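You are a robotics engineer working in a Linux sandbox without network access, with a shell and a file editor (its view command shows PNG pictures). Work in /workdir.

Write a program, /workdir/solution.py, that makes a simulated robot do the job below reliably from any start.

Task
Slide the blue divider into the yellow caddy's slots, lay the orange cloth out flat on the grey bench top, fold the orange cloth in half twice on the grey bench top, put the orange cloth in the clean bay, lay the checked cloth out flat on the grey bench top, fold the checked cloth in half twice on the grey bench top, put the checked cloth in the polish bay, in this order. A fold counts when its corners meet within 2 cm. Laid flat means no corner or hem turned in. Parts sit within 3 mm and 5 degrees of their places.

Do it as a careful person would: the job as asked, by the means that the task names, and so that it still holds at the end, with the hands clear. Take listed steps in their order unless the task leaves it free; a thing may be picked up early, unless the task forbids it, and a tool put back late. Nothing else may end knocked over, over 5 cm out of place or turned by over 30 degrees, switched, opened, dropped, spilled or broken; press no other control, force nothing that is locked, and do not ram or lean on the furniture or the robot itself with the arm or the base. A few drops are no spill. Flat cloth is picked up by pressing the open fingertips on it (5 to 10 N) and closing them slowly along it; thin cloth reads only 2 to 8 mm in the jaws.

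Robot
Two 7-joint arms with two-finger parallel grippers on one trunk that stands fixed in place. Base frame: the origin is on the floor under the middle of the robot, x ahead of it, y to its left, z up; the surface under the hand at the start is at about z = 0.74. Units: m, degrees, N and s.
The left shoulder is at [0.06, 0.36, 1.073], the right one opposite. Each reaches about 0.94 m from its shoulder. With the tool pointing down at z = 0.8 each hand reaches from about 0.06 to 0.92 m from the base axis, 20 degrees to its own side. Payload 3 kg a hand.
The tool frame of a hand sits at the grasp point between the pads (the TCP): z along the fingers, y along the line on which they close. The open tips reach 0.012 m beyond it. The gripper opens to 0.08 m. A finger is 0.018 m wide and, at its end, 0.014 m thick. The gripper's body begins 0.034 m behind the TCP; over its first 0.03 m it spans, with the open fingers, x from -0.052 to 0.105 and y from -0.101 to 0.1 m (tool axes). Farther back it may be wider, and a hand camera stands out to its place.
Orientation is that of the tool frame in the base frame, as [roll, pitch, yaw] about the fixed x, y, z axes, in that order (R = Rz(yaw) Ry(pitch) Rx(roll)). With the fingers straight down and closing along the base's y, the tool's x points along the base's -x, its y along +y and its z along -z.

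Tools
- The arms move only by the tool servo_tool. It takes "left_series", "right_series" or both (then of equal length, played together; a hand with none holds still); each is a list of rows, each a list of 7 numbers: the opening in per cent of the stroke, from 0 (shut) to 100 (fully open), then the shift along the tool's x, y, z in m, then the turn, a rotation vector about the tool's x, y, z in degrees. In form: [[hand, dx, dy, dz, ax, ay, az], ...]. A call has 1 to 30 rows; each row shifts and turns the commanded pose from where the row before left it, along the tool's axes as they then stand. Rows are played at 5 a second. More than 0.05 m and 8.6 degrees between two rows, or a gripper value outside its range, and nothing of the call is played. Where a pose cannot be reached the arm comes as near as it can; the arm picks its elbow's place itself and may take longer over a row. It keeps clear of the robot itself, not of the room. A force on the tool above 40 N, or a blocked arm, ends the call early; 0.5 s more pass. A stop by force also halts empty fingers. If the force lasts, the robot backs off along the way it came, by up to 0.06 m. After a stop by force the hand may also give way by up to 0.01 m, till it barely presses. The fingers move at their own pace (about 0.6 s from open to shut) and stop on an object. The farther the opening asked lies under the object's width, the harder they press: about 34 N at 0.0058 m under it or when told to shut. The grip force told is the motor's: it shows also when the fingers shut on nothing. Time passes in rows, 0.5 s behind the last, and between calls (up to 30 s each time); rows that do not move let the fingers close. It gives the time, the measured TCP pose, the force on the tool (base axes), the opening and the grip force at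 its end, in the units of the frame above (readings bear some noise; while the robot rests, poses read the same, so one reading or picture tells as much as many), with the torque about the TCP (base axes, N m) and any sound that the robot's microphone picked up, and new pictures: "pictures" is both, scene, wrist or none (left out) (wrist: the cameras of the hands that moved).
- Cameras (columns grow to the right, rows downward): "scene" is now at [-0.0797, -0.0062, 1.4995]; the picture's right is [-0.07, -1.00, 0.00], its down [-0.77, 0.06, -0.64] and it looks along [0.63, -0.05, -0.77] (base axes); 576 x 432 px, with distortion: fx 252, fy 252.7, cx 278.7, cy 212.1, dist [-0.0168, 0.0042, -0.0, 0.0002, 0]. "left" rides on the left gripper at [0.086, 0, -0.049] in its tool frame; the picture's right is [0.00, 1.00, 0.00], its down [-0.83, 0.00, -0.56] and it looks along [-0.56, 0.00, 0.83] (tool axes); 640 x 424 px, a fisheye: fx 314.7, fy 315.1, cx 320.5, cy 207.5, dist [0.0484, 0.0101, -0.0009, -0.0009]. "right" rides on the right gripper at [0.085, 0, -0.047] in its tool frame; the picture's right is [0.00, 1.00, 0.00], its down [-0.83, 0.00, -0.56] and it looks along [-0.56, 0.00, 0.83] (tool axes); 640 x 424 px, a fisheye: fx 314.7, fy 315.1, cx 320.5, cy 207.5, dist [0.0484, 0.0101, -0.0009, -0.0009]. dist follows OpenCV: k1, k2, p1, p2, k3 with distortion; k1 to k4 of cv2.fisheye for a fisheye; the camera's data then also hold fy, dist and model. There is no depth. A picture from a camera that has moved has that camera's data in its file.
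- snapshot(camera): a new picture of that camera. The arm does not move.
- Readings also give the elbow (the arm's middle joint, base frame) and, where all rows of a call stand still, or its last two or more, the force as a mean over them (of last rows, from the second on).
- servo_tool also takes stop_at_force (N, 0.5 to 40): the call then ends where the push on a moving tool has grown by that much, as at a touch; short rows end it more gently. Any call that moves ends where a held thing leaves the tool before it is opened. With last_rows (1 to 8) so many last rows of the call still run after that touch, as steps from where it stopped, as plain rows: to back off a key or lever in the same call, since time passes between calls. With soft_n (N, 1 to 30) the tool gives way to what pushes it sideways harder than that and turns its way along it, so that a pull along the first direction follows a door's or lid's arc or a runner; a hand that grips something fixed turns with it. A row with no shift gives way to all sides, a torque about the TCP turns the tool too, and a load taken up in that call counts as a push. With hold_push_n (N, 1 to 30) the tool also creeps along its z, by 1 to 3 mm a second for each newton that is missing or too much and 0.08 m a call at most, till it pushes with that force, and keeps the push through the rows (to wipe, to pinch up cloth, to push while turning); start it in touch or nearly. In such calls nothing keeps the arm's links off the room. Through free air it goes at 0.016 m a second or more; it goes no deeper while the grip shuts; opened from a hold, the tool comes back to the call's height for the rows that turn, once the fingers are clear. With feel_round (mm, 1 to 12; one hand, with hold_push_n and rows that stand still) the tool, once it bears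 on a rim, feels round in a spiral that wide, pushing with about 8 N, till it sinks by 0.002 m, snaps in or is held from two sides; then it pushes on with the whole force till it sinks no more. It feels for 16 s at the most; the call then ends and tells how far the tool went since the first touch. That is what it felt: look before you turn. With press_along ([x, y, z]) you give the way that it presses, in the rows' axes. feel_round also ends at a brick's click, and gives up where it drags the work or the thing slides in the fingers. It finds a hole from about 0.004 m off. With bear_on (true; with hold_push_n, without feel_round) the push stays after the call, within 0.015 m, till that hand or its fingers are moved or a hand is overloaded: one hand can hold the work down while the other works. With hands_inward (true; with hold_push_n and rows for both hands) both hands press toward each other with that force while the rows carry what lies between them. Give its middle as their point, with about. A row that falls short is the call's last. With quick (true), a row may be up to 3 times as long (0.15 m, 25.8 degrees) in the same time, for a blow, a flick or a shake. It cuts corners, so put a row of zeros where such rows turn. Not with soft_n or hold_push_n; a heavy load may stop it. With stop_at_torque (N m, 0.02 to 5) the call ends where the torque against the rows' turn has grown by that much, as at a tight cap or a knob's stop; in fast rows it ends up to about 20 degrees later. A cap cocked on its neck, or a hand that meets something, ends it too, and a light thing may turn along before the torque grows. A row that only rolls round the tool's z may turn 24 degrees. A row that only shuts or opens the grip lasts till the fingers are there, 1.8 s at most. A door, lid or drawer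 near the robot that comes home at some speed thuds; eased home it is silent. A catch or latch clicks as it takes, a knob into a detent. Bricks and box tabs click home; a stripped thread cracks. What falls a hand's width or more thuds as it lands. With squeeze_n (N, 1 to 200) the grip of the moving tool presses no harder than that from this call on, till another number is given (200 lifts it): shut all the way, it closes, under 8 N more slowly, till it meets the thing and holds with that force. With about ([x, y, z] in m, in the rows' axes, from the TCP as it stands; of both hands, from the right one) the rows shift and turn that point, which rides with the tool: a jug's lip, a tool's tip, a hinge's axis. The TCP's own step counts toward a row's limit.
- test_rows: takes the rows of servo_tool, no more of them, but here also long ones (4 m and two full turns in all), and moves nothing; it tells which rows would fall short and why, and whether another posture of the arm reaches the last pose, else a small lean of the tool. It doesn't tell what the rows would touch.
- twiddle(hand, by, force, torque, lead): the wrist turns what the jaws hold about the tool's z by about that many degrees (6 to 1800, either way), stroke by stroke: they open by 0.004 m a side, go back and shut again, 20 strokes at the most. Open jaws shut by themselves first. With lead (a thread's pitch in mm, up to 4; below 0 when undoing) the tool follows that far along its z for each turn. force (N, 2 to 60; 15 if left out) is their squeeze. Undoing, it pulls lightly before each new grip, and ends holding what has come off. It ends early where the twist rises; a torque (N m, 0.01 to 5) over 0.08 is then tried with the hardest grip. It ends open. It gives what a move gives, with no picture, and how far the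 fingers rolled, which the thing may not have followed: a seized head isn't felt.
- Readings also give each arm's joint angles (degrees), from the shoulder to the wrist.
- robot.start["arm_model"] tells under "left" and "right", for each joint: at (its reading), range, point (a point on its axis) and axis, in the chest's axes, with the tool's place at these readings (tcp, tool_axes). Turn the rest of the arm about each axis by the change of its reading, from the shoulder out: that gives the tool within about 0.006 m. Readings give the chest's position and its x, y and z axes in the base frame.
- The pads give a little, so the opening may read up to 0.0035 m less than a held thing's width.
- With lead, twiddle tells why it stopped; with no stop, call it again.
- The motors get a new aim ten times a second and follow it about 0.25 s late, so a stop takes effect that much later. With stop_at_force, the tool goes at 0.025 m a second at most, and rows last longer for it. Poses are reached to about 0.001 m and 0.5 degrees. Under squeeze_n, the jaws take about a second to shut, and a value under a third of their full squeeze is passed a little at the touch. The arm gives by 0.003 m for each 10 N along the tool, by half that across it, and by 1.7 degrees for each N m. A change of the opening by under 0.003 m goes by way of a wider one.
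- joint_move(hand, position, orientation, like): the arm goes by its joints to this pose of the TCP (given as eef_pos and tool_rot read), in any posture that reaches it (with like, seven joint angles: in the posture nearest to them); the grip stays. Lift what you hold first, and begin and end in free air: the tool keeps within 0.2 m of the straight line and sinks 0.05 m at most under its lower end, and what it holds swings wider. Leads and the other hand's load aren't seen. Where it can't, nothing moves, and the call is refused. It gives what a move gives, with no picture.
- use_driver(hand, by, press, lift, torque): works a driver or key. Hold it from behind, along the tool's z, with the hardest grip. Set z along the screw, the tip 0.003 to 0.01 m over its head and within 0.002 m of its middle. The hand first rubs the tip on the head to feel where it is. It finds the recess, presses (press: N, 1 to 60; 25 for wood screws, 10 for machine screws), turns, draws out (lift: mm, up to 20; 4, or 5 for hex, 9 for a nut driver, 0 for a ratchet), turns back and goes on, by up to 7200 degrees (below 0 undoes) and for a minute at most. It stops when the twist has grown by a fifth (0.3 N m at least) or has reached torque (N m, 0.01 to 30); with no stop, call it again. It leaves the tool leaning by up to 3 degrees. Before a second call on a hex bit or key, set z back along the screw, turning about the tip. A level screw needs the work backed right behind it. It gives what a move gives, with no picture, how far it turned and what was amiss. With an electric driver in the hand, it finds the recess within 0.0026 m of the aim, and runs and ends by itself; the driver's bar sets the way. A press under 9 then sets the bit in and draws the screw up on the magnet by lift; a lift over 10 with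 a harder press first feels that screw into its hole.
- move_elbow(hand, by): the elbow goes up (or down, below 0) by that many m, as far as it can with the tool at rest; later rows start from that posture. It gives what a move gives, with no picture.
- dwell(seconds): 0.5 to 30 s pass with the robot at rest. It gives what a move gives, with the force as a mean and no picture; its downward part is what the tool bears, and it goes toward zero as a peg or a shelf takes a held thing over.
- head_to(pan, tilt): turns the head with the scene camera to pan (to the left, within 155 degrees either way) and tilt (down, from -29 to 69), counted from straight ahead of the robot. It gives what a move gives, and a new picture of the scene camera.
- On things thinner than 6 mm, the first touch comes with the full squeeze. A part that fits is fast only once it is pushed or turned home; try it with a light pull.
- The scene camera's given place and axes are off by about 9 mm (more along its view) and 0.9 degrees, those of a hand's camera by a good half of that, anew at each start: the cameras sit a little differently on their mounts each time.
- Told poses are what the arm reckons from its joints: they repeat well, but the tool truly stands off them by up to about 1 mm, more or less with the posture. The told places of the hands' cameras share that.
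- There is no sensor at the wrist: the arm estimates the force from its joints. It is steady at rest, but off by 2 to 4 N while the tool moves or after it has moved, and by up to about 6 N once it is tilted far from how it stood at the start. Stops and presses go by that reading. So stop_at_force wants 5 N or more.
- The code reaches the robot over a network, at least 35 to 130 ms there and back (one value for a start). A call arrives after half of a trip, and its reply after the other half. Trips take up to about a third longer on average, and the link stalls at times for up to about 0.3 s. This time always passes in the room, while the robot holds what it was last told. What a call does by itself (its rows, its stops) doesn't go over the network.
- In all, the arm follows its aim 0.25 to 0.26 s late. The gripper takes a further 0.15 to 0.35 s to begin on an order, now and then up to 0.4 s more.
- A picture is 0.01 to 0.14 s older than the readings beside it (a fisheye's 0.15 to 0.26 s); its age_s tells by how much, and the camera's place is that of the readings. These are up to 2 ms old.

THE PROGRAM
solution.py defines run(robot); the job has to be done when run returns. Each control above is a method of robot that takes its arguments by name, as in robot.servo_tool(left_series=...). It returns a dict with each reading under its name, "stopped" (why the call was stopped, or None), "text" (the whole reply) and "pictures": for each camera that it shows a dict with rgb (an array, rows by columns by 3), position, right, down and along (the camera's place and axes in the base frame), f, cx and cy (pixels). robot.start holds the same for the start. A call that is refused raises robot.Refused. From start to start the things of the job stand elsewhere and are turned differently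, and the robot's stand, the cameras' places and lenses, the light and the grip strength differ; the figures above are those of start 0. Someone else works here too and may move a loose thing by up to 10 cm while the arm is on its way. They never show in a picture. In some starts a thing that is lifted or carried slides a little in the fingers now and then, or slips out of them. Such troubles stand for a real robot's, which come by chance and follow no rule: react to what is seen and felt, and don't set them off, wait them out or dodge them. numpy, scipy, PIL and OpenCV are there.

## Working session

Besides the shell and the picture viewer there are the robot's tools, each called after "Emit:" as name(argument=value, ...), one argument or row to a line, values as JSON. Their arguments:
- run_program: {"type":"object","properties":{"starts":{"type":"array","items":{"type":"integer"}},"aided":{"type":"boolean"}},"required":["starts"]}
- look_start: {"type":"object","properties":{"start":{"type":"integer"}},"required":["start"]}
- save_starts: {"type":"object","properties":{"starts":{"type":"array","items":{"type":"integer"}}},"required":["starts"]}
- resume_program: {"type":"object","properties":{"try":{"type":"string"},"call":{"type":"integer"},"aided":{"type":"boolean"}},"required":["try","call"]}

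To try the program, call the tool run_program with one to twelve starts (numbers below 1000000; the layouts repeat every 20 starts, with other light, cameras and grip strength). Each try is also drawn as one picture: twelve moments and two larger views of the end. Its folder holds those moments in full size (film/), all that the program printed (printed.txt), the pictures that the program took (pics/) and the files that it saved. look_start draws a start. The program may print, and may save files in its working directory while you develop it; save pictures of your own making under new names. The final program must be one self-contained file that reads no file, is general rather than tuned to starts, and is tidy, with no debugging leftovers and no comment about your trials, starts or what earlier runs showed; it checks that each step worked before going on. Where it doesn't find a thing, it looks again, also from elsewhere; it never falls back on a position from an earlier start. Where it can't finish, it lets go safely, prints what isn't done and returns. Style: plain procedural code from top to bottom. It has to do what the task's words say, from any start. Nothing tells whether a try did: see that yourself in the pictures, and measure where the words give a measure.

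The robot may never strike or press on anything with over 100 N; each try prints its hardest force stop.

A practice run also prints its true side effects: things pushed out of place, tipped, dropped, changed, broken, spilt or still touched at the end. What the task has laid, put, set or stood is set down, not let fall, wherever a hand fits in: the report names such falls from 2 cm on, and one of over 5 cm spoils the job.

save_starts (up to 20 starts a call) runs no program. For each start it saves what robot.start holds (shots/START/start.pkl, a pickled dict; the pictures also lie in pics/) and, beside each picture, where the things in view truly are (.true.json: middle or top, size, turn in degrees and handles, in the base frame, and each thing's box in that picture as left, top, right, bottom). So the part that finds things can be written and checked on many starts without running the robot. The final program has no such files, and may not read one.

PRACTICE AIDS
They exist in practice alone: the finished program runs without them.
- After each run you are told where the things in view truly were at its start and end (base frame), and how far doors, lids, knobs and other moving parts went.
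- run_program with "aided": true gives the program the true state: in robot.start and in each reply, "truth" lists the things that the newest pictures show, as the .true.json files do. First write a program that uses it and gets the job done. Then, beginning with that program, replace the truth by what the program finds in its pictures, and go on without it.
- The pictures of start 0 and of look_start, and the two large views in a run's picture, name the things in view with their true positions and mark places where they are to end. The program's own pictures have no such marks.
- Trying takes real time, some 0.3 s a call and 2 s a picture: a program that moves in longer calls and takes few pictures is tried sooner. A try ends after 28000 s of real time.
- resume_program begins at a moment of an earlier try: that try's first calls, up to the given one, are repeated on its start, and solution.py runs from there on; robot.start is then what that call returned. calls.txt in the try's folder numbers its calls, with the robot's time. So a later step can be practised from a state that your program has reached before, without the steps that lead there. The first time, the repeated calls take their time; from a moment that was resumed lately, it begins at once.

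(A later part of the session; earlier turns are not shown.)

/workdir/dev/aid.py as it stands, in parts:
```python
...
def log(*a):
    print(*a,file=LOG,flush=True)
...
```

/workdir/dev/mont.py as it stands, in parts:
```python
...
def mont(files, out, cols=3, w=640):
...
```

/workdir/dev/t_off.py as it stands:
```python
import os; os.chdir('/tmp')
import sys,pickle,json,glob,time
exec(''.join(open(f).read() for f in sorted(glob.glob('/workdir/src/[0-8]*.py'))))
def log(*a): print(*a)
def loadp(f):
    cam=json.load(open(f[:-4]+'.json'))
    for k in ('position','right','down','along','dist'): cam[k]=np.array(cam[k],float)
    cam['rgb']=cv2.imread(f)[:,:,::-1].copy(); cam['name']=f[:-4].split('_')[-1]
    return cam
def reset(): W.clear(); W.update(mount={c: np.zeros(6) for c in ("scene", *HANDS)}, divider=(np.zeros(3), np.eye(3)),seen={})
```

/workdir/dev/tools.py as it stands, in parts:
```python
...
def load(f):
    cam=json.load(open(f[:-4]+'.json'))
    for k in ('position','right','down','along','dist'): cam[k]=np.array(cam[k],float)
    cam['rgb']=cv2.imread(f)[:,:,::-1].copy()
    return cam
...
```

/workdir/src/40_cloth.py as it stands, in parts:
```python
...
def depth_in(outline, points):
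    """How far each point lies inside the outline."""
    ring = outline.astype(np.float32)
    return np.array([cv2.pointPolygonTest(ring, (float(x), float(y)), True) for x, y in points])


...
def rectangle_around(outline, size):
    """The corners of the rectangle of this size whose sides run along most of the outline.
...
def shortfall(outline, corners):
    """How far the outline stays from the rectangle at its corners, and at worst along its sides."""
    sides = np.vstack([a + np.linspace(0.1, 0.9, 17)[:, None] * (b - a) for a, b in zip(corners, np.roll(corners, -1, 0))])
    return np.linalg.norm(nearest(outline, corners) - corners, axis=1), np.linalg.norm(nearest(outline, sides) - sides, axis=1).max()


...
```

```bash
cd /workdir; cat dev/t_grid.py dev/t_zoom.py dev/mont.py; ls runs/009_start2 | head -40; grep -E "^look|^state|^VARIANT |^hem|^pair|^pinch|^taut|^pressed|^drawn|hang" runs/009_start2/log.txt | cut -c1-190 | sed -n 20,75p
```

```text
exec(open('/workdir/dev/t_off.py').read())
fs=sorted(glob.glob('/workdir/runs/%s_*/top*.pkl'%sys.argv[1])); name=sys.argv[2]; lo,hi=float(sys.argv[3]),float(sys.argv[4]); out=[]; seen=set()
for f in fs:
    D=pickle.load(open(f,'rb'))
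    if D['name']!=name or D['outline'] is None or not D['truth'] or not lo<=D['truth']['lies_open']<=hi: continue
    key=(D['truth']['lies_open'],round(D['truth']['top_z'],2),tuple(np.round(np.array(D['truth']['own_corners'])[0]-D['truth']['own_corners'][2],2)))
    if key in seen: continue
    seen.add(key); out.append('%d:%s:%d'%(int(f.split('/')[3][:3]),f.split('start')[1].split('/')[0],int(f[-6:-4])))
n=int(os.environ.get('N',24)); print(' '.join(out[::max(1,len(out)//n)][:n]))
exec(open('/workdir/dev/t_off.py').read())
out=[]
for a in sys.argv[1:]:
    r,s,k=a.split(':')
    D=pickle.load(open('/workdir/runs/%03d_start%s/top%02d.pkl'%(int(r),s,int(k)),'rb')); reset(); W.update(D['W'])
    c=(D['outline'].min(0)+D['outline'].max(0))/2; h=float(os.environ.get('H',0.17)); cell=2*h/float(os.environ.get('W',480))
    v,_=top_view(W['picture'],(c[0]-h,c[0]+h-cell/2),(c[1]-h,c[1]+h-cell/2),BENCH+0.003,cell)
    v=np.clip(v/np.percentile(v,95)*230,0,255).astype(np.uint8)[:,:,::-1].copy()
    for p in D['truth']['own_corners']: cv2.circle(v,(int((p[1]-c[1]+h)/cell),int((p[0]-c[0]+h)/cell)),4,(0,255,255),1)
    v=v[::-1,::-1].copy(); cv2.putText(v,a,(4,14),0,0.45,(255,255,255),1); out.append(v)
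C=int(os.environ.get('C',4))
while len(out)%C: out.append(out[0]*0)
cv2.imwrite('/workdir/view/m.png',np.vstack([np.hstack(out[i:i+C]) for i in range(0,len(out),C)]))
import sys, glob, cv2, numpy as np, os
def mont(files, out, cols=3, w=640):
    ims=[]
    for f in files:
        im=cv2.imread(f) if isinstance(f,str) else f
        h=int(w*0.6625)
        s=min(w/im.shape[1],h/im.shape[0])
        im=cv2.resize(im,None,fx=s,fy=s,interpolation=cv2.INTER_AREA if s<1 else cv2.INTER_CUBIC)
        c=np.zeros((h,w,3),np.uint8); c[:im.shape[0],:im.shape[1]]=im[:h,:w]
        if isinstance(f,str): cv2.putText(c,os.path.basename(f)[:-4],(5,18),0,0.55,(0,255,255),1)
        ims.append(c)
    while len(ims)%cols: ims.append(np.zeros_like(ims[0]))
    cv2.imwrite(out,np.vstack([np.hstack(ims[i:i+cols]) for i in range(0,len(ims),cols)]))
if __name__=="__main__":
    a=sys.argv[1].split(":"); d=glob.glob("/workdir/runs/%03d_start%s"%(int(a[0]),a[1] if len(a)>1 else "*"))[0]
    files=sorted(glob.glob(d+'/pics/*.png'))
    cols=int(os.environ.get('C',3)); w=int(os.environ.get('W',640))
    if len(sys.argv)>2:
        keep=[]
        for a in sys.argv[2:]:
            if '-' in a and a[0].isdigit():
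                lo,hi=map(int,a.split('-')); keep+=[f for f in files if lo<=int(os.path.basename(f)[:3])<=hi]
            elif a.isdigit(): keep+=[f for f in files if int(os.path.basename(f)[:3])==int(a)]
            else: keep+=sorted(glob.glob(d+'/'+a))
        files=keep
    mont(files,'/workdir/view/m.png',cols,w); print(len(files))
calls.txt
film
film.png
log.txt
pics
printed.txt
solution.py
top01.pkl
top01.png
top02.pkl
top02.png
top03.pkl
top03.png
top04.pkl
top04.png
top05.pkl
top05.png
top06.pkl
top06.png
top07.pkl
top07.png
top08.pkl
top08.png
top09.pkl
top09.png
top10.pkl
top10.png
top11.pkl
top11.png
top12.pkl
top12.png
top13.pkl
top13.png
top14.pkl
top14.png
top15.pkl
top15.png
top16.pkl
top16.png
top17.pkl
drawn #64 t=140(368) | L [0.3603, -0.0058, 0.7533] F[2.0, -0.2, 5.8] w62.2 | R [0.3604, -0.2448, 0.7537] F[3.9, -0.9, 8.4] w61.9 elb 0.24 [22, 18, -5, 166, -16, -4, -56]
look06 #67 t=145(377) elb 0.22 [1, 17, 24, 88, 3, 98, 25]
state orange 3 share 0.88 corners [ 6.  9. 29. 27.] sides 33 true [ 2.  5. 23. 51.] open 0.92
VARIANT {'opening': 0.04, 'flap': 0.012, 'draw': 0.045, 'more': 0.0, 'back': 0.0, 'squeeze': 12, 'both': 1.25}
hem 0 1
pinch #73 t=166(404) | L [0.544, -0.0078, 0.7539] F[-0.6, -1.4, 8.8] w2.5 | R [0.5496, -0.241, 0.7549] F[0.3, 0.6, 7.8] w2.5 elb 0.21 [6, 30, 6, 134, -10, 17, -71]
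taut 0.246 #75 t=170(415) | L [0.5604, -0.0082, 0.9992] F[-0.4, -2.5, 1.2] w2.5 | R [0.559, -0.2534, 0.9991] F[0.9, 2.7, -1.9] w2.5 elb 0.20 [0, -1, 12, 131, 0, 50, -78]
    hang ora [[293, -262, 796], [301, 9, 805], [300, 12, 985], [298, -265, 983]] open 0.11 top 1.023 sides [271, 180, 277, 187]
pressed #79 t=178(442) | L [0.7202, -0.0049, 0.7553] F[-1.8, -1.9, 8.0] w2.5 | R [0.72, -0.2497, 0.7557] F[-1.7, 2.5, 9.1] w2.5 elb 0.21 [5, 48, 5, 96, -7, 36, -77]
drawn #81 t=180(452) | L [0.765, -0.0048, 0.7552] F[-4.1, -2.2, 10.2] w40.5 | R [0.765, -0.2498, 0.7555] F[-4.0, 0.0, 6.8] w40.4 elb 0.21 [4, 55, 6, 82, -6, 43, -78]
look07 #85 t=186(464) elb 0.27 [20, 40, -4, 50, 10, 113, 19]
state orange 4 share 0.82 corners [45. 40.  7.  7.] sides 49 true [49. 77.  5.  6.] open 0.85
VARIANT {'opening': 0.04, 'flap': 0.012, 'draw': 0.03, 'more': 0.0, 'back': 0.012, 'squeeze': 12, 'both': 1.25}
hem 2 3
pinch #89 t=202(491) | L [0.5687, -0.0065, 0.754] F[-4.5, 0.5, 7.8] w2.5 | R [0.5676, -0.2444, 0.7548] F[-0.2, 0.5, 7.9] w2.5 elb 0.22 [10, 31, 2, 130, -4, 18, -73]
taut 0.248 #91 t=206(505) | L [0.5593, -0.0075, 0.9986] F[-0.1, -3.3, -1.0] w2.5 | R [0.5598, -0.2553, 0.9981] F[2.2, 3.4, -0.6] w2.5 elb 0.20 [7, -1, 5, 132, 0, 49, -78]
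pressed #94 t=213(532) | L [0.4045, -0.005, 0.7555] F[-0.4, -5.3, 3.7] w2.5 | R [0.4042, -0.2532, 0.7552] F[1.9, 5.0, 2.7] w2.5 elb 0.22 [14, 19, 0, 159, -14, 1, -62]
drawn #95 t=216(538) | L [0.3756, -0.0028, 0.7548] F[2.1, -2.4, 6.7] w39.3 | R [0.3752, -0.2548, 0.7543] F[4.2, 0.4, 6.1] w39.6 elb 0.23 [17, 18, -2, 164, -14, -2, -61]
look08 #98 t=222(548) elb 0.22 [2, 17, 22, 88, 4, 98, 25]
state orange 5 share 0.92 corners [ 6.  5.  7. 27.] sides 26 true [ 2.  3.  5. 38.] open 0.93
VARIANT {'opening': 0.04, 'flap': 0.012, 'draw': 0.045, 'more': 0.012, 'back': 0.012, 'squeeze': 30, 'both': 1.25}
hem 0 1
pinch #104 t=240(579) | L [0.5563, -0.0078, 0.7542] F[-1.5, -0.4, 7.0] w2.5 | R [0.5642, -0.2494, 0.7549] F[0.0, -0.1, 7.3] w2.4 elb 0.21 [5, 31, 6, 131, -10, 18, -72]
taut 0.248 #106 t=244(594) | L [0.5592, -0.0059, 0.998] F[-1.5, -4.6, 0.8] w2.5 | R [0.5603, -0.2548, 0.9979] F[0.5, 2.7, 0.6] w2.4 elb 0.20 [0, -1, 11, 131, 0, 50, -79]
    hang ora [[284, -254, 797], [295, 16, 821], [326, 8, 996], [296, -266, 985]] open 0.15 top 1.023 sides [271, 178, 276, 189]
pressed #110 t=252(624) | L [0.7192, -0.0061, 0.7547] F[-0.9, -5.3, 3.7] w2.5 | R [0.7199, -0.2521, 0.7557] F[-2.7, 1.4, 6.8] w2.2 elb 0.21 [4, 48, 5, 96, -7, 36, -77]
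drawn #112 t=254(633) | L [0.7646, -0.006, 0.754] F[-4.4, 0.1, 9.5] w51.6 | R [0.7652, -0.2537, 0.7553] F[-4.0, 0.3, 8.5] w51.7 elb 0.21 [4, 55, 5, 83, -6, 42, -78]
look09 #118 t=262(647) elb 0.27 [18, 52, -1, 30, 9, 121, 20]
state orange 6 share 0.95 corners [ 7. 23.  3.  8.] sides 19 true [ 4. 32.  4.  8.] open 0.95
VARIANT {'opening': 0.04, 'flap': 0.012, 'draw': 0.03, 'more': 0.012, 'back': 0.012, 'squeeze': 30, 'both': 1.25}
hem 2 3
pinch #122 t=274(667) | L [0.5792, -0.0079, 0.7542] F[-1.5, -0.1, 8.0] w2.4 | R [0.5796, -0.2502, 0.7549] F[-1.4, -1.5, 5.3] w2.4 elb 0.22 [8, 32, 4, 128, -6, 20, -74]
taut 0.252 #124 t=279(684) | L [0.5591, -0.0076, 0.9983] F[-1.6, -2.0, 0.2] w2.4 | R [0.559, -0.2587, 0.999] F[-0.2, 2.0, 0.3] w2.4 elb 0.19 [4, -1, 8, 132, 0, 50, -79]
pressed #127 t=287(716) | L [0.4032, -0.0057, 0.7637] F[-0.2, -3.9, 0.4] w2.4 | R [0.4038, -0.2561, 0.7545] F[-0.5, 0.1, 8.1] w2.4 elb 0.22 [12, 19, 1, 159, -15, 1, -62]
drawn #128 t=290(722) | L [0.3754, -0.006, 0.7536] F[2.6, -0.7, 6.4] w51.7 | R [0.3755, -0.2561, 0.7542] F[3.2, 0.2, 7.7] w51.0 elb 0.22 [16, 18, -2, 164, -16, -2, -60]
look10 #131 t=295(731) elb 0.21 [-1, 17, 26, 88, 3, 98, 25]
state orange 7 share 0.88 corners [ 5.  5.  8. 50.] sides 49 true [ 3.  2.  3. 68.] open 0.89
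VARIANT {'opening': 0.04, 'flap': 0.012, 'draw': 0.045, 'more': 0.012, 'back': 0.012, 'squeeze': 30, 'both': 1.25}
hem 0 1
pinch #137 t=312(760) | L [0.5561, -0.0087, 0.7538] F[1.3, -1.6, 8.0] w2.4 | R [0.5626, -0.2512, 0.7545] F[-0.8, -0.5, 10.3] w2.4 elb 0.21 [5, 31, 5, 132, -10, 18, -71]
taut 0.249 #139 t=316(776) | L [0.5596, -0.0064, 0.9978] F[-0.6, -3.8, -0.4] w2.4 | R [0.5596, -0.2562, 0.9983] F[-0.2, 3.9, 0.1] w2.4 elb 0.20 [0, -1, 11, 131, 1, 50, -79]
pressed #142 t=323(815) | L [0.7198, -0.0053, 0.7541] F[-2.3, -2.2, 8.4] w2.4 | R [0.7208, -0.2544, 0.7558] F[-2.2, 1.8, 7.3] w2.2 elb 0.21 [4, 48, 5, 96, -7, 36, -77]
drawn #143 t=326(823) | L [0.7642, -0.0052, 0.754] F[-3.2, -0.9, 9.4] w52.0 | R [0.7663, -0.2555, 0.7556] F[-3.3, 2.5, 8.9] w51.4 elb 0.21 [4, 55, 5, 83, -7, 42, -78]
look11 #146 t=332(833) elb 0.27 [20, 40, -4, 51, 10, 113, 19]
state orange 8 share 0.94 corners [ 8. 23.  5.  7.] sides 21 true [ 4. 31.  3.  5.] open 0.96
VARIANT {'opening': 0.04, 'flap': 0.004, 'draw': 0.045, 'more': 0.012, 'back': 0.012, 'squeeze': 30, 'both': 1.25}
hem 2 3
pinch #150 t=346(866) | L [0.5624, -0.0202, 0.755] F[0.8, -1.4, 8.2] w2.4 | R [0.5748, -0.2604, 0.7547] F[-1.3, 0.3, 8.1] w2.4 elb 0.21 [7, 32, 3, 130, -4, 19, -80]
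taut 0.248 #152 t=349(884) | L [0.558, -0.0075, 0.9975] F[-0.4, -3.1, 0.3] w2.4 | R [0.56, -0.2553, 0.998] F[-0.7, 2.9, -0.8] w2.4 elb 0.20 [5, -1, 6, 131, 0, 50, -78]
pressed #155 t=357(924) | L [0.405, -0.0041, 0.7566] F[-2.6, -5.4, 7.6] w2.4 | R [0.4047, -0.2529, 0.7544] F[-2.5, 6.8, 11.3] w2.4 elb 0.22 [13, 20, 0, 159, -15, 1, -62]
drawn #156 t=360(935) | L [0.3606, -0.0017, 0.7534] F[0.5, -0.9, 5.7] w51.7 | R [0.3603, -0.2546, 0.7539] F[0.4, -0.6, 10.2] w51.6 elb 0.24 [21, 18, -5, 166, -15, -5, -59]
look12 #159 t=366(945) elb 0.22 [2, 17, 22, 88, 4, 98, 24]
state orange 9 share 0.90 corners [ 5.  6. 18. 31.] sides 25 true [ 1.  1. 13. 34.] open 0.92
VARIANT {'opening': 0.05, 'flap': 0.012, 'draw': 0.045, 'more': 0.0, 'back': 0.012, 'squeeze': 30, 'both': 1.25}
hem 0 1
pinch #165 t=382(977) | L [0.538, -0.0016, 0.7543] F[0.8, -2.1, 7.3] w2.4 | R [0.5474, -0.2387, 0.7546] F[-0.5, -0.3, 8.5] w2.9 elb 0.21 [6, 30, 6, 134, -10, 16, -71]
```

```bash
cd /workdir; W=400 python3 dev/t_zoom.py 9:2:6 9:2:7 9:2:8 9:2:9 9:2:10 9:2:11 9:2:12 9:2:13 9:2:14 9:2:15 9:3:21 9:3:22
```

```text
(no output)
```

View /workdir/view/m.png

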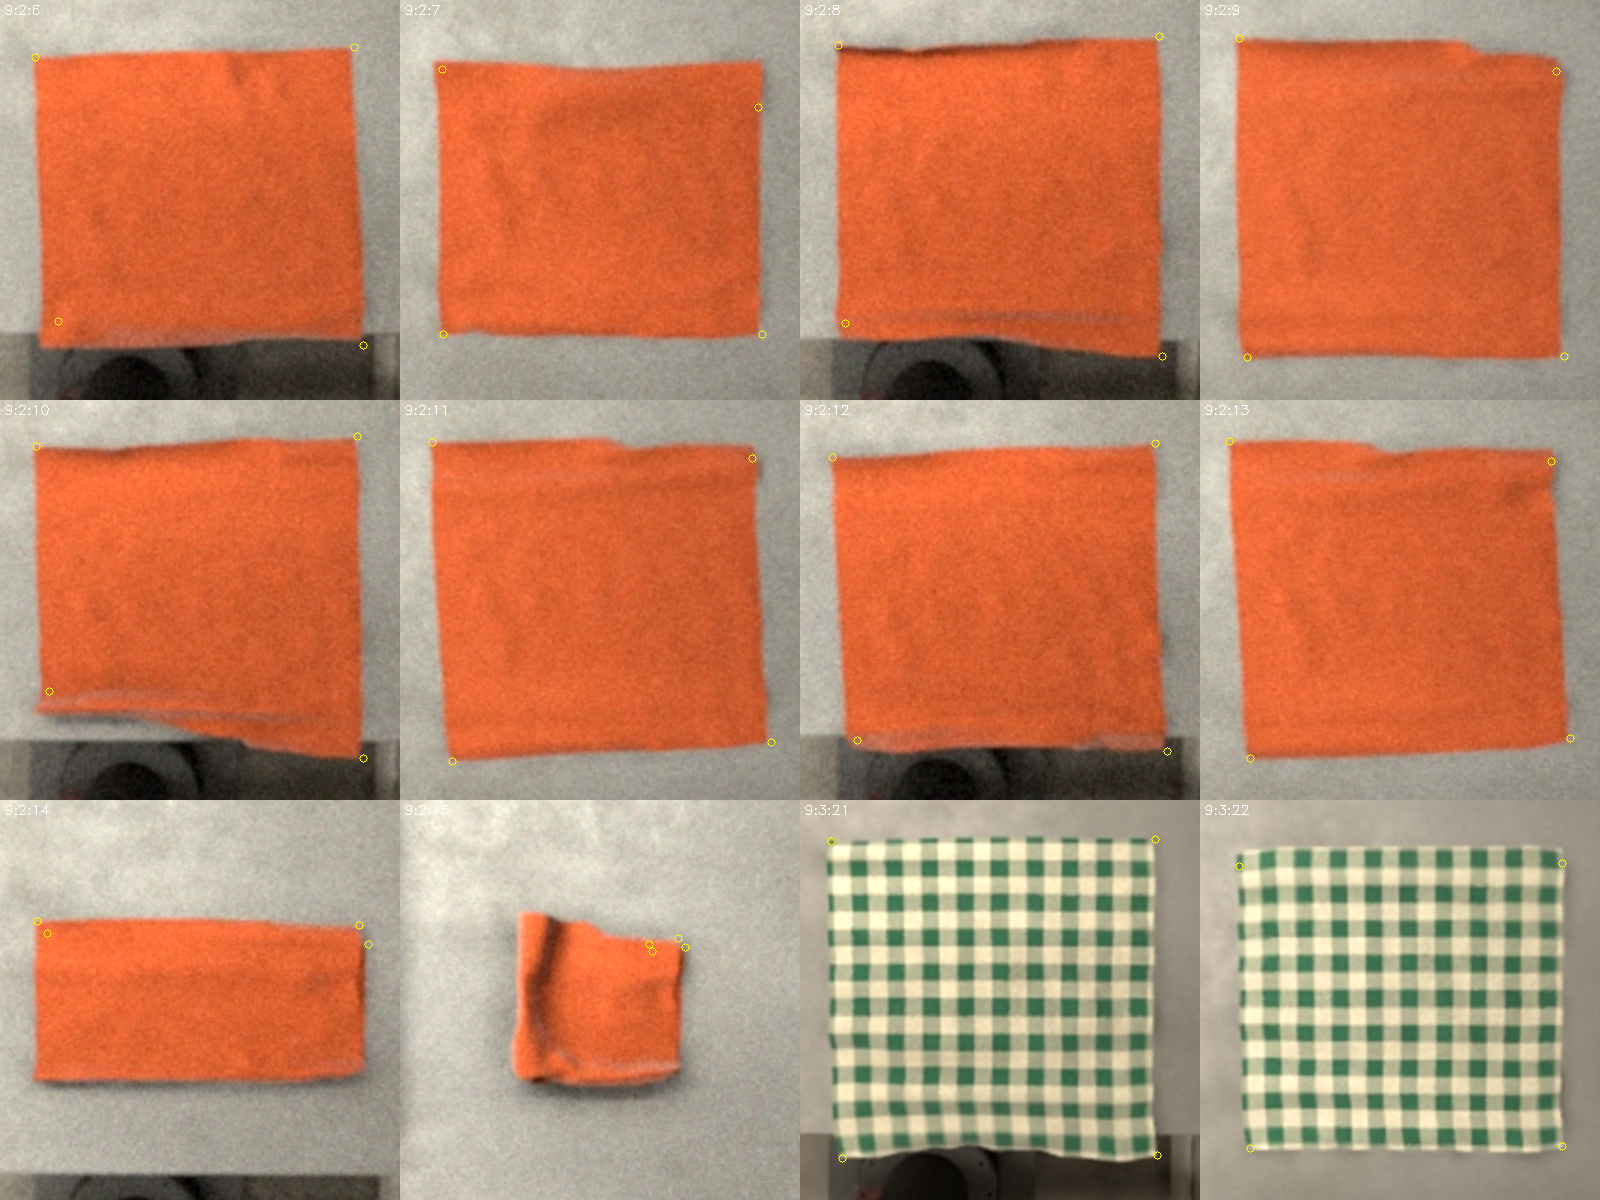

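```bash
cd /workdir; cat > dev/t_low.py <<'E'
import sys,glob,json,os
sys.path.insert(0,'/workdir/dev')
from mont import mont
fs=[]
for d in sys.argv[2:]:
    for f in sorted(glob.glob('/workdir/runs/%s_start%s/pics/*_right.json'%(sys.argv[1],d))):
        j=json.load(open(f))
        if j['position'][2]<0.83 and abs(j['right'][0])>0.9: fs.append(f[:-5]+'.png')
print(len(fs)); mont(fs[:int(os.environ.get('N',16))],'/workdir/view/m.png',4,480)
E
python3 dev/t_low.py 009 0 2 5 6
```

```text
16
```

View /workdir/view/m.png

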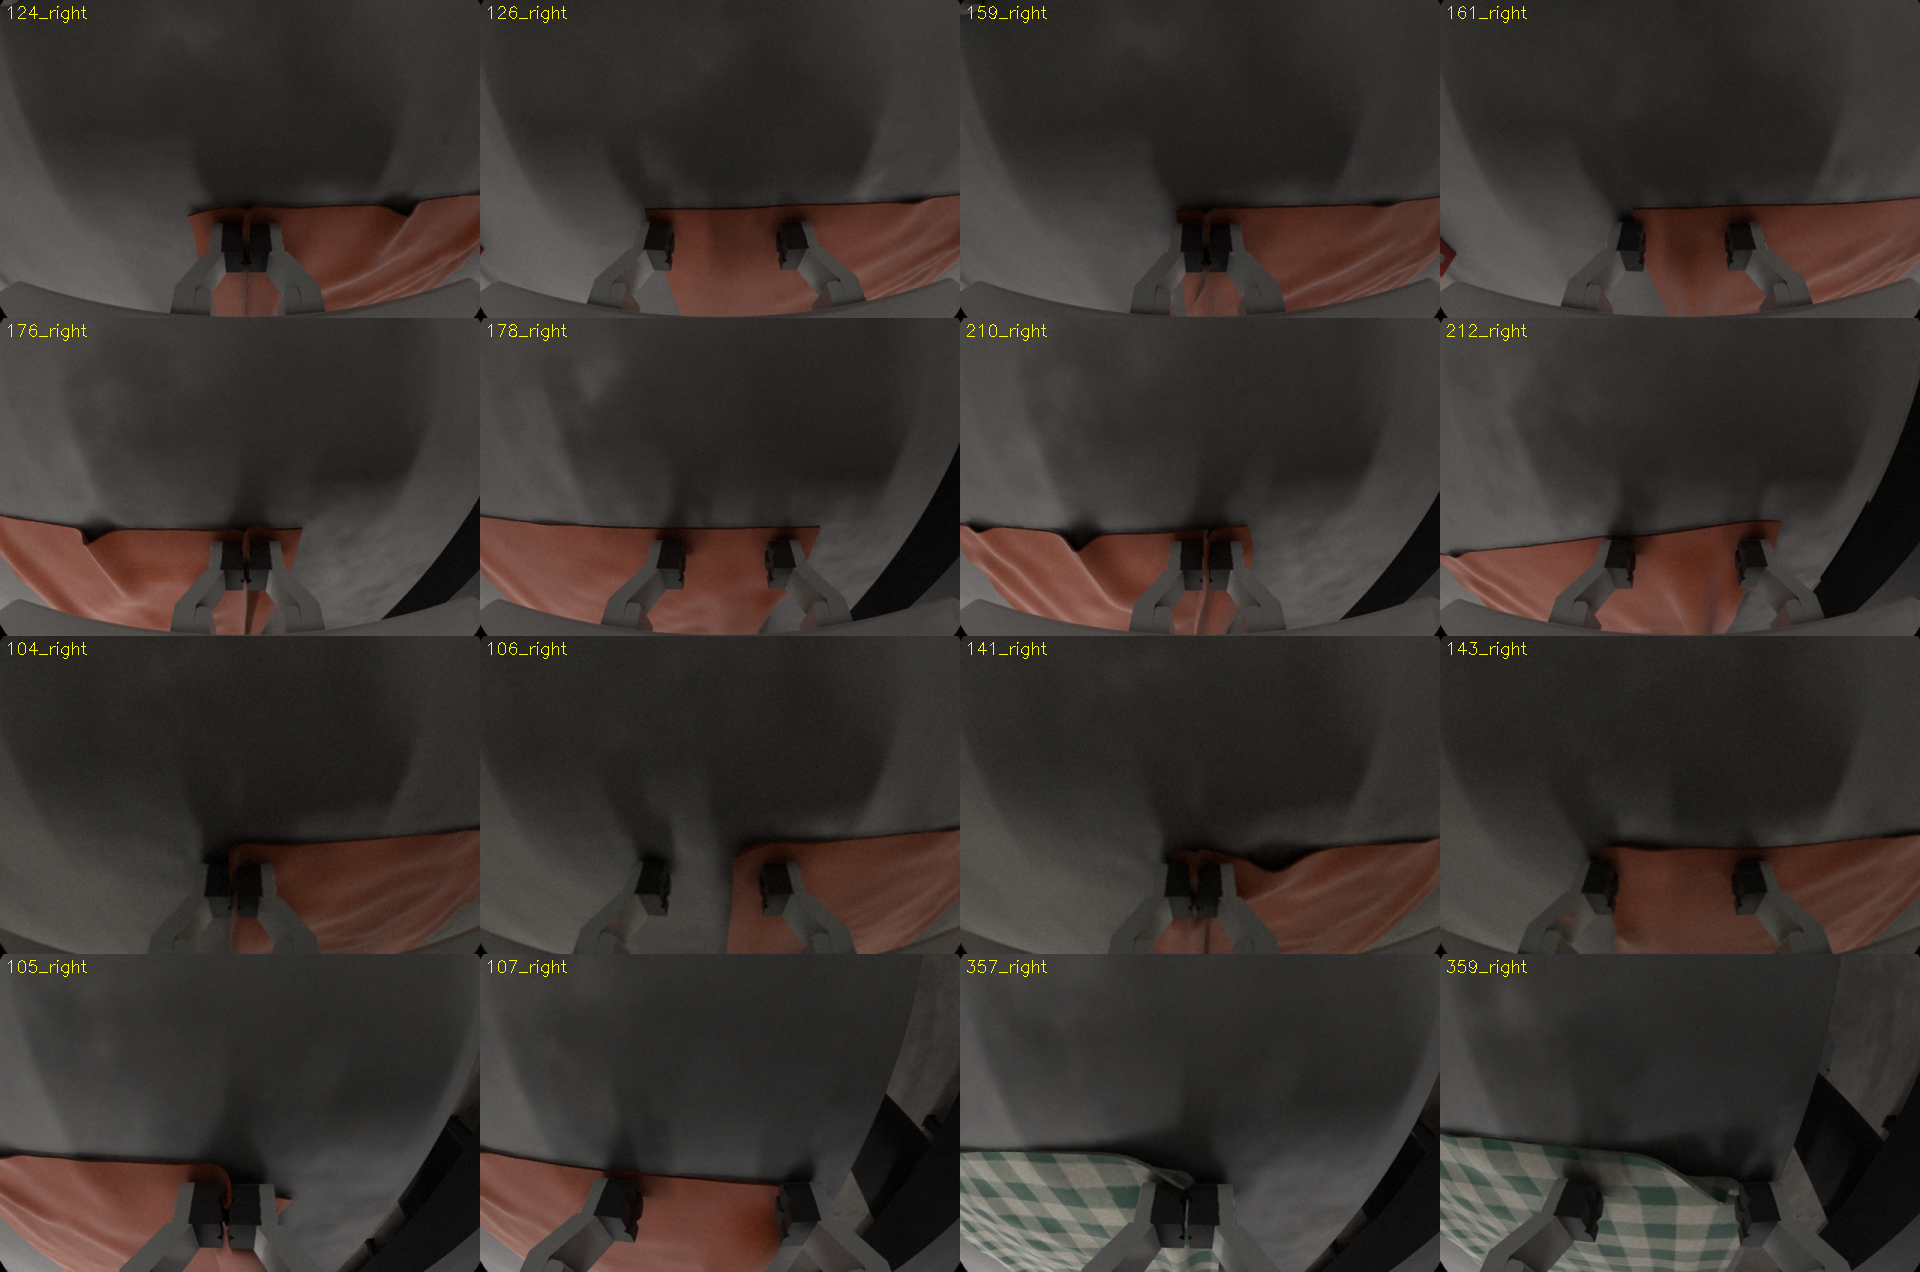

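```bash
cd /workdir; cat > dev/t_var.py <<'E'
import sys,glob,re,numpy as np
rows=[]
num=lambda s:[float(x) for x in re.findall(r'-?\d+\.?\d*',s)]
for f in sorted(glob.glob('/workdir/runs/%s_start*/log.txt'%sys.argv[1])):
    st=None;cur={}
    for l in open(f):
        if l.startswith('state'):
            m=re.match(r'state (\w+) (\d+) share (\S+) corners \[(.*?)\] sides (\d+) true \[(.*?)\] open (\S+)',l)
            new=dict(name=m[1],share=float(m[3]),c=num(m[4]),true=num(m[6]),open=float(m[7]))
            if st and 'hem' in cur and 'drawn' in cur and not cur.get('stop'): rows.append((f.split('/')[3],st,cur,new))
            st=new;cur={}
        elif l.startswith('VARIANT '): cur['v']=eval(l[8:])
        elif l.startswith('hem'): cur['hem']=[int(x) for x in l.split()[1:]]
        elif l.startswith('pinch'): cur['w']=[float(x) for x in re.findall(r' w([\d.]+)',l)]; cur['np']=cur.get('np',0)+1
        elif l.startswith('pressed'): cur['pz']=[float(x) for x in re.findall(r'\[[-\d.]+, [-\d.]+, ([\d.]+)\] F',l)]
        elif l.startswith('drawn'): cur['drawn']=float(re.search(r'L \[([\d.]+)',l)[1])
        elif 'STOP' in l: cur['stop']=1
T=[]
for f,st,cur,new in rows:
    far=cur['drawn']>0.55; src=[0,1] if sorted(cur['hem'])==[0,1] else [3,2] if sorted(cur['hem'])==[2,3] else None
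    if not src: continue
    dst=[0,1] if far else [3,2]; trail=[3,2] if far else [0,1]
    for k in (0,1): T.append(dict(cur['v'],f=f,name=st['name'],hand='LR'[k],far=far,pre=st['true'][src[k]],post=new['true'][dst[k]],trail=new['true'][trail[k]],prt=st['true'][[3,2][k] if src==[0,1] else k]))
print(len(T))
good=[t for t in T if t['pre']<=9]
for key in ['name','hand','far']+list(rows[0][2]['v']):
    print(key,[(v,len(x),'ok %.2f'%np.mean(np.array(x)<12),'med %.0f'%np.median(x)) for v in sorted({t[key] for t in good}) for x in [[t['post'] for t in good if t[key]==v]]])
print('trail',np.percentile([t['trail'] for t in T],[50,75,90,95]))
for k in ('L','R'):
  for far in (0,1):
    for fl in (0.004,0.012): print(k,far,fl,sorted(int(t['post']) for t in good if t['hand']==k and t['far']==far and t['flap']==fl))
E
python3 dev/t_var.py 009; grep -h -E "FOLDED|STOWED|VARIANT2" runs/009_start*/log.txt | cut -c1-140
```

```text
140
name [('checked', 19, 'ok 0.37', 'med 15'), ('orange', 80, 'ok 0.38', 'med 18')]
hand [('L', 47, 'ok 0.40', 'med 19'), ('R', 52, 'ok 0.35', 'med 18')]
far [(False, 44, 'ok 0.36', 'med 19'), (True, 55, 'ok 0.38', 'med 17')]
opening [(0.04, 69, 'ok 0.42', 'med 15'), (0.05, 30, 'ok 0.27', 'med 32')]
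flap [(0.004, 42, 'ok 0.50', 'med 12'), (0.012, 57, 'ok 0.28', 'med 31')]
draw [(0.03, 40, 'ok 0.45', 'med 14'), (0.045, 59, 'ok 0.32', 'med 26')]
more [(0.0, 46, 'ok 0.30', 'med 24'), (0.012, 53, 'ok 0.43', 'med 15')]
back [(0.0, 50, 'ok 0.30', 'med 18'), (0.012, 49, 'ok 0.45', 'med 17')]
squeeze [(12, 45, 'ok 0.40', 'med 18'), (30, 54, 'ok 0.35', 'med 18')]
both [(1.25, 99, 'ok 0.37', 'med 18')]
trail [ 4.5  13.25 22.   40.05]
L 0 0.004 [1, 2, 2, 3, 6, 9, 11, 15, 34, 81]
L 0 0.012 [11, 18, 20, 21, 32, 32, 38, 60, 95, 96]
L 1 0.004 [3, 4, 7, 8, 11, 11, 14, 19, 31, 45, 55, 55]
L 1 0.012 [1, 4, 4, 4, 10, 15, 19, 30, 31, 34, 37, 49, 55, 75, 79]
R 0 0.004 [3, 5, 9, 12, 13, 17, 30, 33, 36]
R 0 0.012 [4, 5, 5, 7, 9, 18, 31, 32, 34, 38, 39, 43, 45, 49, 80]
R 1 0.004 [3, 4, 4, 6, 8, 15, 15, 18, 26, 28, 36]
R 1 0.012 [2, 3, 7, 8, 8, 12, 16, 17, 31, 32, 32, 35, 37, 48, 50, 77, 82]
FOLDED [0.14 0.27] corners [ 5.  5.  1. 21.] sides 18 rect [0.138 0.278] PAIRS [  6.  16. 270. 271. 272. 273.]
VARIANT2 0.08 8 0
FOLDED [0.14 0.14] corners [ 3.  4. 10. 17.] sides 14 rect [0.141 0.133] PAIRS [12. 15. 19. 20. 33. 34.]
STOWED [16. 17. 31. 45. 53. 67.]
FOLDED [0.14 0.27] corners [8. 2. 4. 2.] sides 7 rect [0.136 0.28 ] PAIRS [ 17.  22. 258. 258. 272. 272.]
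VARIANT2 0.06 8 0
FOLDED [0.14 0.14] corners [ 6. 10. 10.  1.] sides 10 rect [0.133 0.156] PAIRS [ 6. 25. 25. 35. 35. 41.]
STOWED [ 9. 18. 21. 40. 43. 48.]
FOLDED [0.14 0.27] corners [ 4. 10. 10.  2.] sides 8 rect [0.136 0.278] PAIRS [ 14.  17. 266. 273. 274. 282.]
VARIANT2 0.07 18 0
FOLDED [0.14 0.14] corners [ 1. 19. 12.  5.] sides 17 rect [0.139 0.141] PAIRS [ 7. 10. 25. 25. 28. 31.]
STOWED [ 8. 14. 26. 27. 28. 29.]
FOLDED [0.14 0.27] corners [8. 4. 3. 3.] sides 4 rect [0.138 0.28 ] PAIRS [ 16.  17. 266. 267. 267. 269.]
VARIANT2 0.07 8 0.025
FOLDED [0.14 0.14] corners [ 2. 13. 10.  4.] sides 11 rect [0.14  0.159] PAIRS [17. 20. 27. 41. 50. 60.]
STOWED [18. 20. 34. 34. 44. 48.]
FOLDED [0.14 0.27] corners [ 4.  3. 14.  8.] sides 126 rect [0.264 0.272] PAIRS [247. 251. 260. 262. 342. 377.]
FOLDED [0.14 0.27] corners [7. 6. 5. 6.] sides 8 rect [0.134 0.282] PAIRS [ 18.  25. 255. 264. 274. 284.]
VARIANT2 0.07 8 -0.025
FOLDED [0.14 0.14] corners [1. 5. 5. 2.] sides 66 rect [0.276 0.139] PAIRS [ 18.  25. 252. 260. 271. 280.]
FOLDED [0.14 0.27] corners [5. 3. 4. 1.] sides 95 rect [0.278 0.238] PAIRS [235. 238. 271. 275. 358. 365.]
FOLDED [0.14 0.27] corners [3. 3. 1. 2.] sides 7 rect [0.15  0.278] PAIRS [ 45.  58. 272. 276. 279. 279.]
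VARIANT2 0.07 4 0
FOLDED [0.14 0.14] corners [3. 8. 5. 1.] sides 9 rect [0.157 0.152] PAIRS [30. 33. 49. 64. 74. 78.]
STOWED [22. 26. 28. 35. 52. 57.]
FOLDED [0.14 0.27] corners [10.  9.  2. 12.] sides 8 rect [0.277 0.134] PAIRS [ 18.  23. 247. 254. 264. 272.]
VARIANT2 0.06 8 0
FOLDED [0.14 0.14] corners [2. 5. 1. 7.] sides 12 rect [0.16 0.14] PAIRS [14. 16. 22. 26. 28. 41.]
STOWED [13. 23. 29. 37. 37. 60.]
```

```bash
cd /workdir; cat dev/t_off.py; cat > dev/t_kind.py <<'E'
exec(open('/workdir/dev/t_off.py').read())
rows=[]
for f in sorted(glob.glob('/workdir/runs/%s_*/top*.pkl'%sys.argv[1])):
    D=pickle.load(open(f,'rb'))
    if D['outline'] is None or not D['truth'] or D['truth']['lies_open']<0.82: continue
    o=D['outline']; c=rectangle_around(o,np.full(2,0.274)); t=np.array(D['truth']['own_corners']); at,_=shortfall(o,c)
    for k in range(4):
        j=np.linalg.norm(t[:,:2]-c[k],axis=1).argmin(); d=t[j,:2]-c[k]
        s=-np.sign(c[k]-c.mean(0))
        if np.linalg.norm(d)>0.014: rows.append((int(1000*(t[j,2]-0.74)),int(1000*at[k]),*(1000*d*s).astype(int).tolist(),int(1000*depth_in(o,t[j:j+1,:2])[0]),'%s:%d'%(f.split('start')[1].split('/')[0],int(f[-6:-4]))))
import collections
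print(len(rows),collections.Counter(r[0] for r in rows))
print('z short dx dy depth')
for r in sorted(rows)[::3]: print(r,end=' ')
E
python3 dev/t_kind.py 009
```

```text
import os; os.chdir('/tmp')
import sys,pickle,json,glob,time
exec(''.join(open(f).read() for f in sorted(glob.glob('/workdir/src/[0-8]*.py'))))
def log(*a): print(*a)
def loadp(f):
    cam=json.load(open(f[:-4]+'.json'))
    for k in ('position','right','down','along','dist'): cam[k]=np.array(cam[k],float)
    cam['rgb']=cv2.imread(f)[:,:,::-1].copy(); cam['name']=f[:-4].split('_')[-1]
    return cam
def reset(): W.clear(); W.update(mount={c: np.zeros(6) for c in ("scene", *HANDS)}, divider=(np.zeros(3), np.eye(3)),seen={})
179 Counter({1: 90, 4: 13, 5: 7, 2: 6, 3: 6, 7: 6, 9: 6, 10: 5, 11: 4, 6: 3, 18: 3, 16: 3, 24: 3, 14: 2, 13: 2, 8: 2, 15: 2, 17: 2, -1: 1, -21: 1, -10: 1, -22: 1, -24: 1, -14: 1, 0: 1, -17: 1, 33: 1, 28: 1, 23: 1, 35: 1, 19: 1, 26: 1})
z short dx dy depth
(-24, 29, 22, 0, -7, '2:6') (-17, 29, 18, 5, -10, '3:10') (-1, 22, 13, 31, 3, '1:11') (1, 3, 14, 1, 1, '9:11') (1, 5, 14, 0, 1, '3:22') (1, 11, 41, 27, 5, '1:26') (1, 14, 3, 13, -3, '7:9') (1, 18, 27, 1, -2, '8:26') (1, 19, -2, 14, -9, '9:7') (1, 19, 30, -3, -2, '9:12') (1, 20, 33, -1, 2, '8:10') (1, 22, 19, 13, -2, '9:25') (1, 22, 31, 3, 3, '2:9') (1, 23, 18, -1, -7, '9:9') (1, 23, 30, -1, 1, '3:20') (1, 24, 15, 52, 11, '5:6') (1, 24, 33, -2, 1, '4:10') (1, 25, 6, 18, -7, '1:10') (1, 25, 31, 7, 0, '5:7') (1, 26, 22, 2, -4, '1:6') (1, 29, 22, 12, -3, '3:8') (1, 30, 38, -3, -4, '9:7') (1, 34, 23, 14, -6, '8:26') (1, 34, 29, 8, -3, '7:8') (1, 35, 49, -11, 1, '7:27') (1, 39, 35, 23, 1, '7:27') (1, 39, 76, 4, 1, '2:7') (1, 42, 78, 0, 0, '7:11') (1, 44, 49, 0, 1, '2:22') (1, 46, 43, 13, -2, '11:10') (1, 50, 50, 13, 1, '7:8') (1, 52, 51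, -19, -4, '0:10') (1, 72, 95, 12, 9, '1:11') (2, 18, 8, 20, -1, '1:25') (2, 22, 32, 2, 1, '9:12') (3, 21, 15, 7, -4, '0:12') (3, 35, 50, 2, 2, '3:20') (4, 18, 5, 15, -3, '4:27') (4, 20, 16, 0, -3, '9:9') (4, 27, 18, -4, -8, '1:10') (4, 42, 38, -3, -4, '8:15') (5, 15, 21, 14, 8, '5:24') (5, 25, 5, 27, -5, '6:26') (5, 39, 36, 0, -4, '3:12') (6, 31, 33, 3, -6, '10:8') (7, 23, 20, 8, -1, '3:22') (7, 61, 89, 23, 24, '7:23') (9, 18, 6, 17, 0, '8:6') (9, 36, 34, -4, -2, '8:11') (10, 10, 11, 9, 3, '7:13') (10, 37, 36, 2, -2, '8:16') (11, 21, 16, -4, -6, '7:26') (13, 19, 14, 17, 2, '11:14') (14, 56, 53, 27, -3, '10:8') (16, 16, 10, 11, -1, '5:24') (17, 19, 15, 16, 2, '9:22') (18, 17, 19, 2, 0, '7:12') (23, 24, 2, 30, 2, '6:14') (24, 60, 60, 7, -1, '8:27') (33, 49, 88, 8, 5, '3:19') 
```

```bash
cd /workdir; for s in 0 2 3 5 9 11; do echo "== $s"; awk '/VARIANT2/{print prev; f=1} /seen/{prev=$0} f{print} /STOWED/{f=0}' runs/009_start$s/log.txt | grep -E "seen|VARIANT2|pinch|gathered|hang|hung|stowed" | head -11| sed 's/ open.*//; s/ elb.*//; s/#[0-9]* t=[0-9]*([0-9]*)//; s/, /,/g' | cut -c1-120; done
```

```text
== 0
    seen ora [[537,-254,741],[517,16,742],[530,16,751],[542,-256,743]]
VARIANT2 0.08 8 0
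pinch  | R [0.4717,-0.121,0.7542] F[0.4,-1.1,6.6] w3.2
    gathered ora [[533,-224,741],[514,-3,745],[517,-7,749],[533,-223,744]]
hung  | R [0.5199,-0.2206,0.8818] F[1.4,-0.1,-1.5] w3.2
    hang ora [[569,-222,753],[545,-194,744],[543,-171,758],[560,-231,760]]
    seen ora [[571,-119,741],[555,-109,741],[549,-95,741],[566,-123,751]]
pinch  | L [0.5091,0.0023,0.7558] F[1.8,-0.2,8.8] w10.8
    hang ora [[632,177,833],[605,183,819],[576,214,821],[630,166,835]]
    stowed ora [[620,202,745],[605,196,749],[574,229,745],[635,203,751]]
== 2
    seen ora [[542,-267,741],[552,6,741],[562,14,746],[558,-260,741]]
VARIANT2 0.07 18 0
pinch  | R [0.496,-0.122,0.7548] F[-2.2,2.8,31.3] w4.0
    gathered ora [[543,-240,742],[547,-17,741],[555,-9,743],[555,-233,741]]
hung  | R [0.5195,-0.2186,0.8866] F[-0.4,0.1,1.1] w3.3
    hang ora [[547,-230,747],[569,-213,763],[566,-211,756],[562,-234,758]]
    seen ora [[571,-125,744],[573,-94,741],[567,-97,743],[578,-119,741]]
pinch  | L [0.5278,-0.0135,0.7556] F[-1.6,2.2,7.1] w7.2
    hang ora [[714,153,839],[715,173,861],[702,175,846],[719,154,848]]
    stowed ora [[719,209,745],[715,238,745],[703,231,746],[725,214,745]]
== 3
== 5
    seen ora [[535,10,741],[535,-257,741],[540,-259,756],[540,8,757]]
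VARIANT2 0.07 8 0.025
pinch  | R [0.4988,-0.125,0.7538] F[1.6,-1.2,8.0] w3.7
    gathered ora [[542,-10,741],[538,-230,741],[543,-231,758],[545,-26,755]]
hung  | R [0.5211,-0.2204,0.8859] F[0.3,0.4,1.4] w3.7
    hang ora [[563,-221,744],[559,-222,764],[565,-251,768],[566,-198,771]]
    seen ora [[565,-130,749],[566,-110,748],[577,-109,761],[549,-73,741]]
pinch  | L [0.4963,-0.0105,0.7553] F[-1.5,0.4,6.8] w5.1
    hang ora [[666,180,820],[672,176,845],[682,155,851],[648,204,851]]
    stowed ora [[662,196,755],[670,214,759],[682,217,772],[659,243,745]]
== 9
    seen ora [[519,-314,741],[509,-42,754],[566,-39,743],[564,-315,741]]
VARIANT2 0.07 4 0
pinch  | R [0.4913,-0.1744,0.7542] F[-0.6,-0.3,2.1] w3.1
    gathered ora [[520,-294,741],[512,-66,755],[563,-64,744],[556,-290,741]]
hung  | R [0.5203,-0.2694,0.886] F[-0.2,0.4,0.3] w3.1
    hang ora [[549,-277,748],[534,-247,753],[584,-275,761],[571,-277,757]]
    seen ora [[550,-180,743],[533,-155,741],[608,-135,752],[596,-164,741]]
pinch  | L [0.5147,-0.0504,0.7551] F[-2.6,0.7,8.0] w3.2
    hang ora [[648,112,822],[629,132,828],[686,139,824],[650,128,827]]
    stowed ora [[655,142,761],[640,156,745],[693,175,750],[668,151,745]]
    seen che [[547,-309,742],[539,-291,754],[541,-37,752],[553,-45,741]]
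== 11
    seen ora [[563,-258,760],[547,-258,755],[559,13,741],[549,0,756]]
VARIANT2 0.06 8 0
pinch  | R [0.4956,-0.1234,0.7539] F[-2.8,3.3,9.2] w8.0
    gathered ora [[553,-239,745],[553,-242,743],[557,-1,741],[549,-20,756]]
hung  | R [0.5202,-0.219,0.8914] F[-0.3,0.8,-0.7] w7.2
    hang ora [[575,-243,765],[565,-238,747],[557,-204,745],[546,-190,771]]
    seen ora [[588,-122,749],[571,-140,750],[568,-136,746],[560,-102,741]]
pinch  | L [0.5205,-0.0236,0.7565] F[3.8,0.6,7.6] w9.6
    hang ora [[738,147,860],[727,153,839],[725,166,837],[714,190,858]]
    stowed ora [[745,231,755],[733,214,752],[730,222,750],[712,257,745]]
```

```bash
cd /workdir
for s in 0 1 2 3 4 5 6 7 8 9 10 11; do grep -E -A3 "^look" runs/009_start$s/log.txt | awk -v s=$s '/^look/{l=$1" "$2" "$3} /^state/{if($NF>=0.97) print s,l,$0} /^FOLDED .0.14 0.27/{print s,l,$0}' | cut -c1-150; done; sed -n 1,3p runs/009_start0/calls.txt | cut -c1-200; python3 - <<'E'
import pickle
s=pickle.load(open('shots/4/start.pkl','rb'))
m=s['arm_model']['right']; print(m)
E
```

```text
0 look08 #102 t=215(531) state orange 5 share 0.97 corners [3. 6. 4. 9.] sides 4 true [4. 4. 1. 3.] open 0.99
0 look14 #195 t=416(1076) state orange 11 share 0.96 corners [ 5.  6.  7. 13.] sides 9 true [4. 4. 3. 9.] open 0.98
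0 look15 #206 t=440(1176) FOLDED [0.14 0.27] corners [ 5.  5.  1. 21.] sides 18 rect [0.138 0.278] PAIRS [  6.  16. 270. 271. 272. 273.]
2 look14 #187 t=430(1100) FOLDED [0.14 0.27] corners [ 4. 10. 10.  2.] sides 8 rect [0.136 0.278] PAIRS [ 14.  17. 266. 273. 274. 282.]
3 look21 #265 t=593(1575) state checked 5 share 0.98 corners [ 4.  4.  2. 10.] sides 13 true [3. 5. 4. 9.] open 0.99
3 look23 #295 t=668(1832) state checked 7 share 0.99 corners [3. 2. 4. 8.] sides 13 true [ 3.  5. 12.  8.] open 1.0
4 look11 #150 t=325(872) state orange 8 share 0.96 corners [8. 8. 6. 6.] sides 11 true [4. 4. 3. 1.] open 0.98
4 look12 #166 t=358(923) state orange 9 share 0.95 corners [12.  9.  5.  5.] sides 12 true [9. 5. 3. 2.] open 0.98
5 look14 #179 t=416(1068) state orange 11 share 0.96 corners [ 8.  8. 10.  7.] sides 7 true [ 5.  6. 10.  5.] open 0.97
5 look15 #190 t=443(1159) FOLDED [0.14 0.27] corners [8. 4. 3. 3.] sides 4 rect [0.138 0.28 ] PAIRS [ 16.  17. 266. 267. 267. 269.]
6 look15 #197 t=438(1281) FOLDED [0.14 0.27] corners [ 4.  3. 14.  8.] sides 126 rect [0.264 0.272] PAIRS [247. 251. 260. 262. 342. 377.]
7 look13 #171 t=385(1018) state orange 10 share 0.97 corners [ 6. 11.  6.  8.] sides 6 true [ 3. 15.  5.  4.] open 0.98
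7 look14 #184 t=419(1095) state orange 11 share 0.97 corners [ 6. 12.  7.  7.] sides 5 true [ 3. 15.  5.  3.] open 0.98
7 look15 #197 t=448(1190) FOLDED [0.14 0.27] corners [7. 6. 5. 6.] sides 8 rect [0.134 0.282] PAIRS [ 18.  25. 255. 264. 274. 284.]
8 look07 #86 t=190(459) state orange 4 share 0.95 corners [12.  5.  5.  2.] sides 18 true [8. 4. 3. 3.] open 0.97
8 look15 #202 t=451(1100) FOLDED [0.14 0.27] corners [5. 3. 4. 1.] sides 95 rect [0.278 0.238] PAIRS [235. 238. 271. 275. 358. 365.]
9 look14 #193 t=425(1130) FOLDED [0.14 0.27] corners [3. 3. 1. 2.] sides 7 rect [0.15  0.278] PAIRS [ 45.  58. 272. 276. 279. 279.]
9 look22 #300 t=647(1803) state checked 6 share 0.94 corners [20. 20. 11.  8.] sides 16 true [20. 23.  9. 11.] open 0.97
9 look26 #359 t=783(2232) state checked 10 share 0.94 corners [11. 24.  6.  7.] sides 21 true [ 7. 19.  2. 10.] open 0.98
9 look27 #372 t=808(2278) FOLDED [0.14 0.27] corners [10.  9.  2. 12.] sides 8 rect [0.277 0.134] PAIRS [ 18.  23. 247. 254. 264. 272.]
11 look15 #206 t=435(1089) FOLDED [0.14 0.27] corners [8. 2. 4. 2.] sides 7 rect [0.136 0.28 ] PAIRS [ 17.  22. 258. 258. 272. 272.]
1 2.8 s servo_tool
2 2.8 s snapshot
3 2.9 s snapshot
{'at': [7.23, 7.25, 4.66, 121.77, -0.76, 51.03, 12.32], 'range': [[-164.0, 164.0], [-99.0, 99.0], [-164.0, 164.0], [6.0, 174.0], [-164.0, 164.0], [-33.0, 179.0], [-209.0, 119.0]], 'point': [[0.06, -0.36, 0.0], [0.06, -0.36, 0.0], [0.0996, -0.355, 0.3135], [0.1797, -0.3381, 0.3031], [0.5222, -0.2643, 0.1256], [0.5222, -0.2643, 0.1256], [0.6081, -0.2455, 0.0185]], 'axis': [[0.0, 0.0, 1.0], [-0.1259, 0.992, 0.0], [0.1253, 0.0159, 0.992], [-0.2055, 0.9786, 0.0103], [0.7593, 0.166, -0.6293], [-0.2137, 0.9769, 0.0], [-0.0004, -0.0001, -1.0]], 'slides': [False, False, False, False, False, False, False], 'tcp':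 [0.608, -0.2455, -0.0815], 'tool_axes': [[-1.0, -0.0004, 0.0004], [-0.0004, 1.0, -0.0001], [-0.0004, -0.0001, -1.0]]}
```

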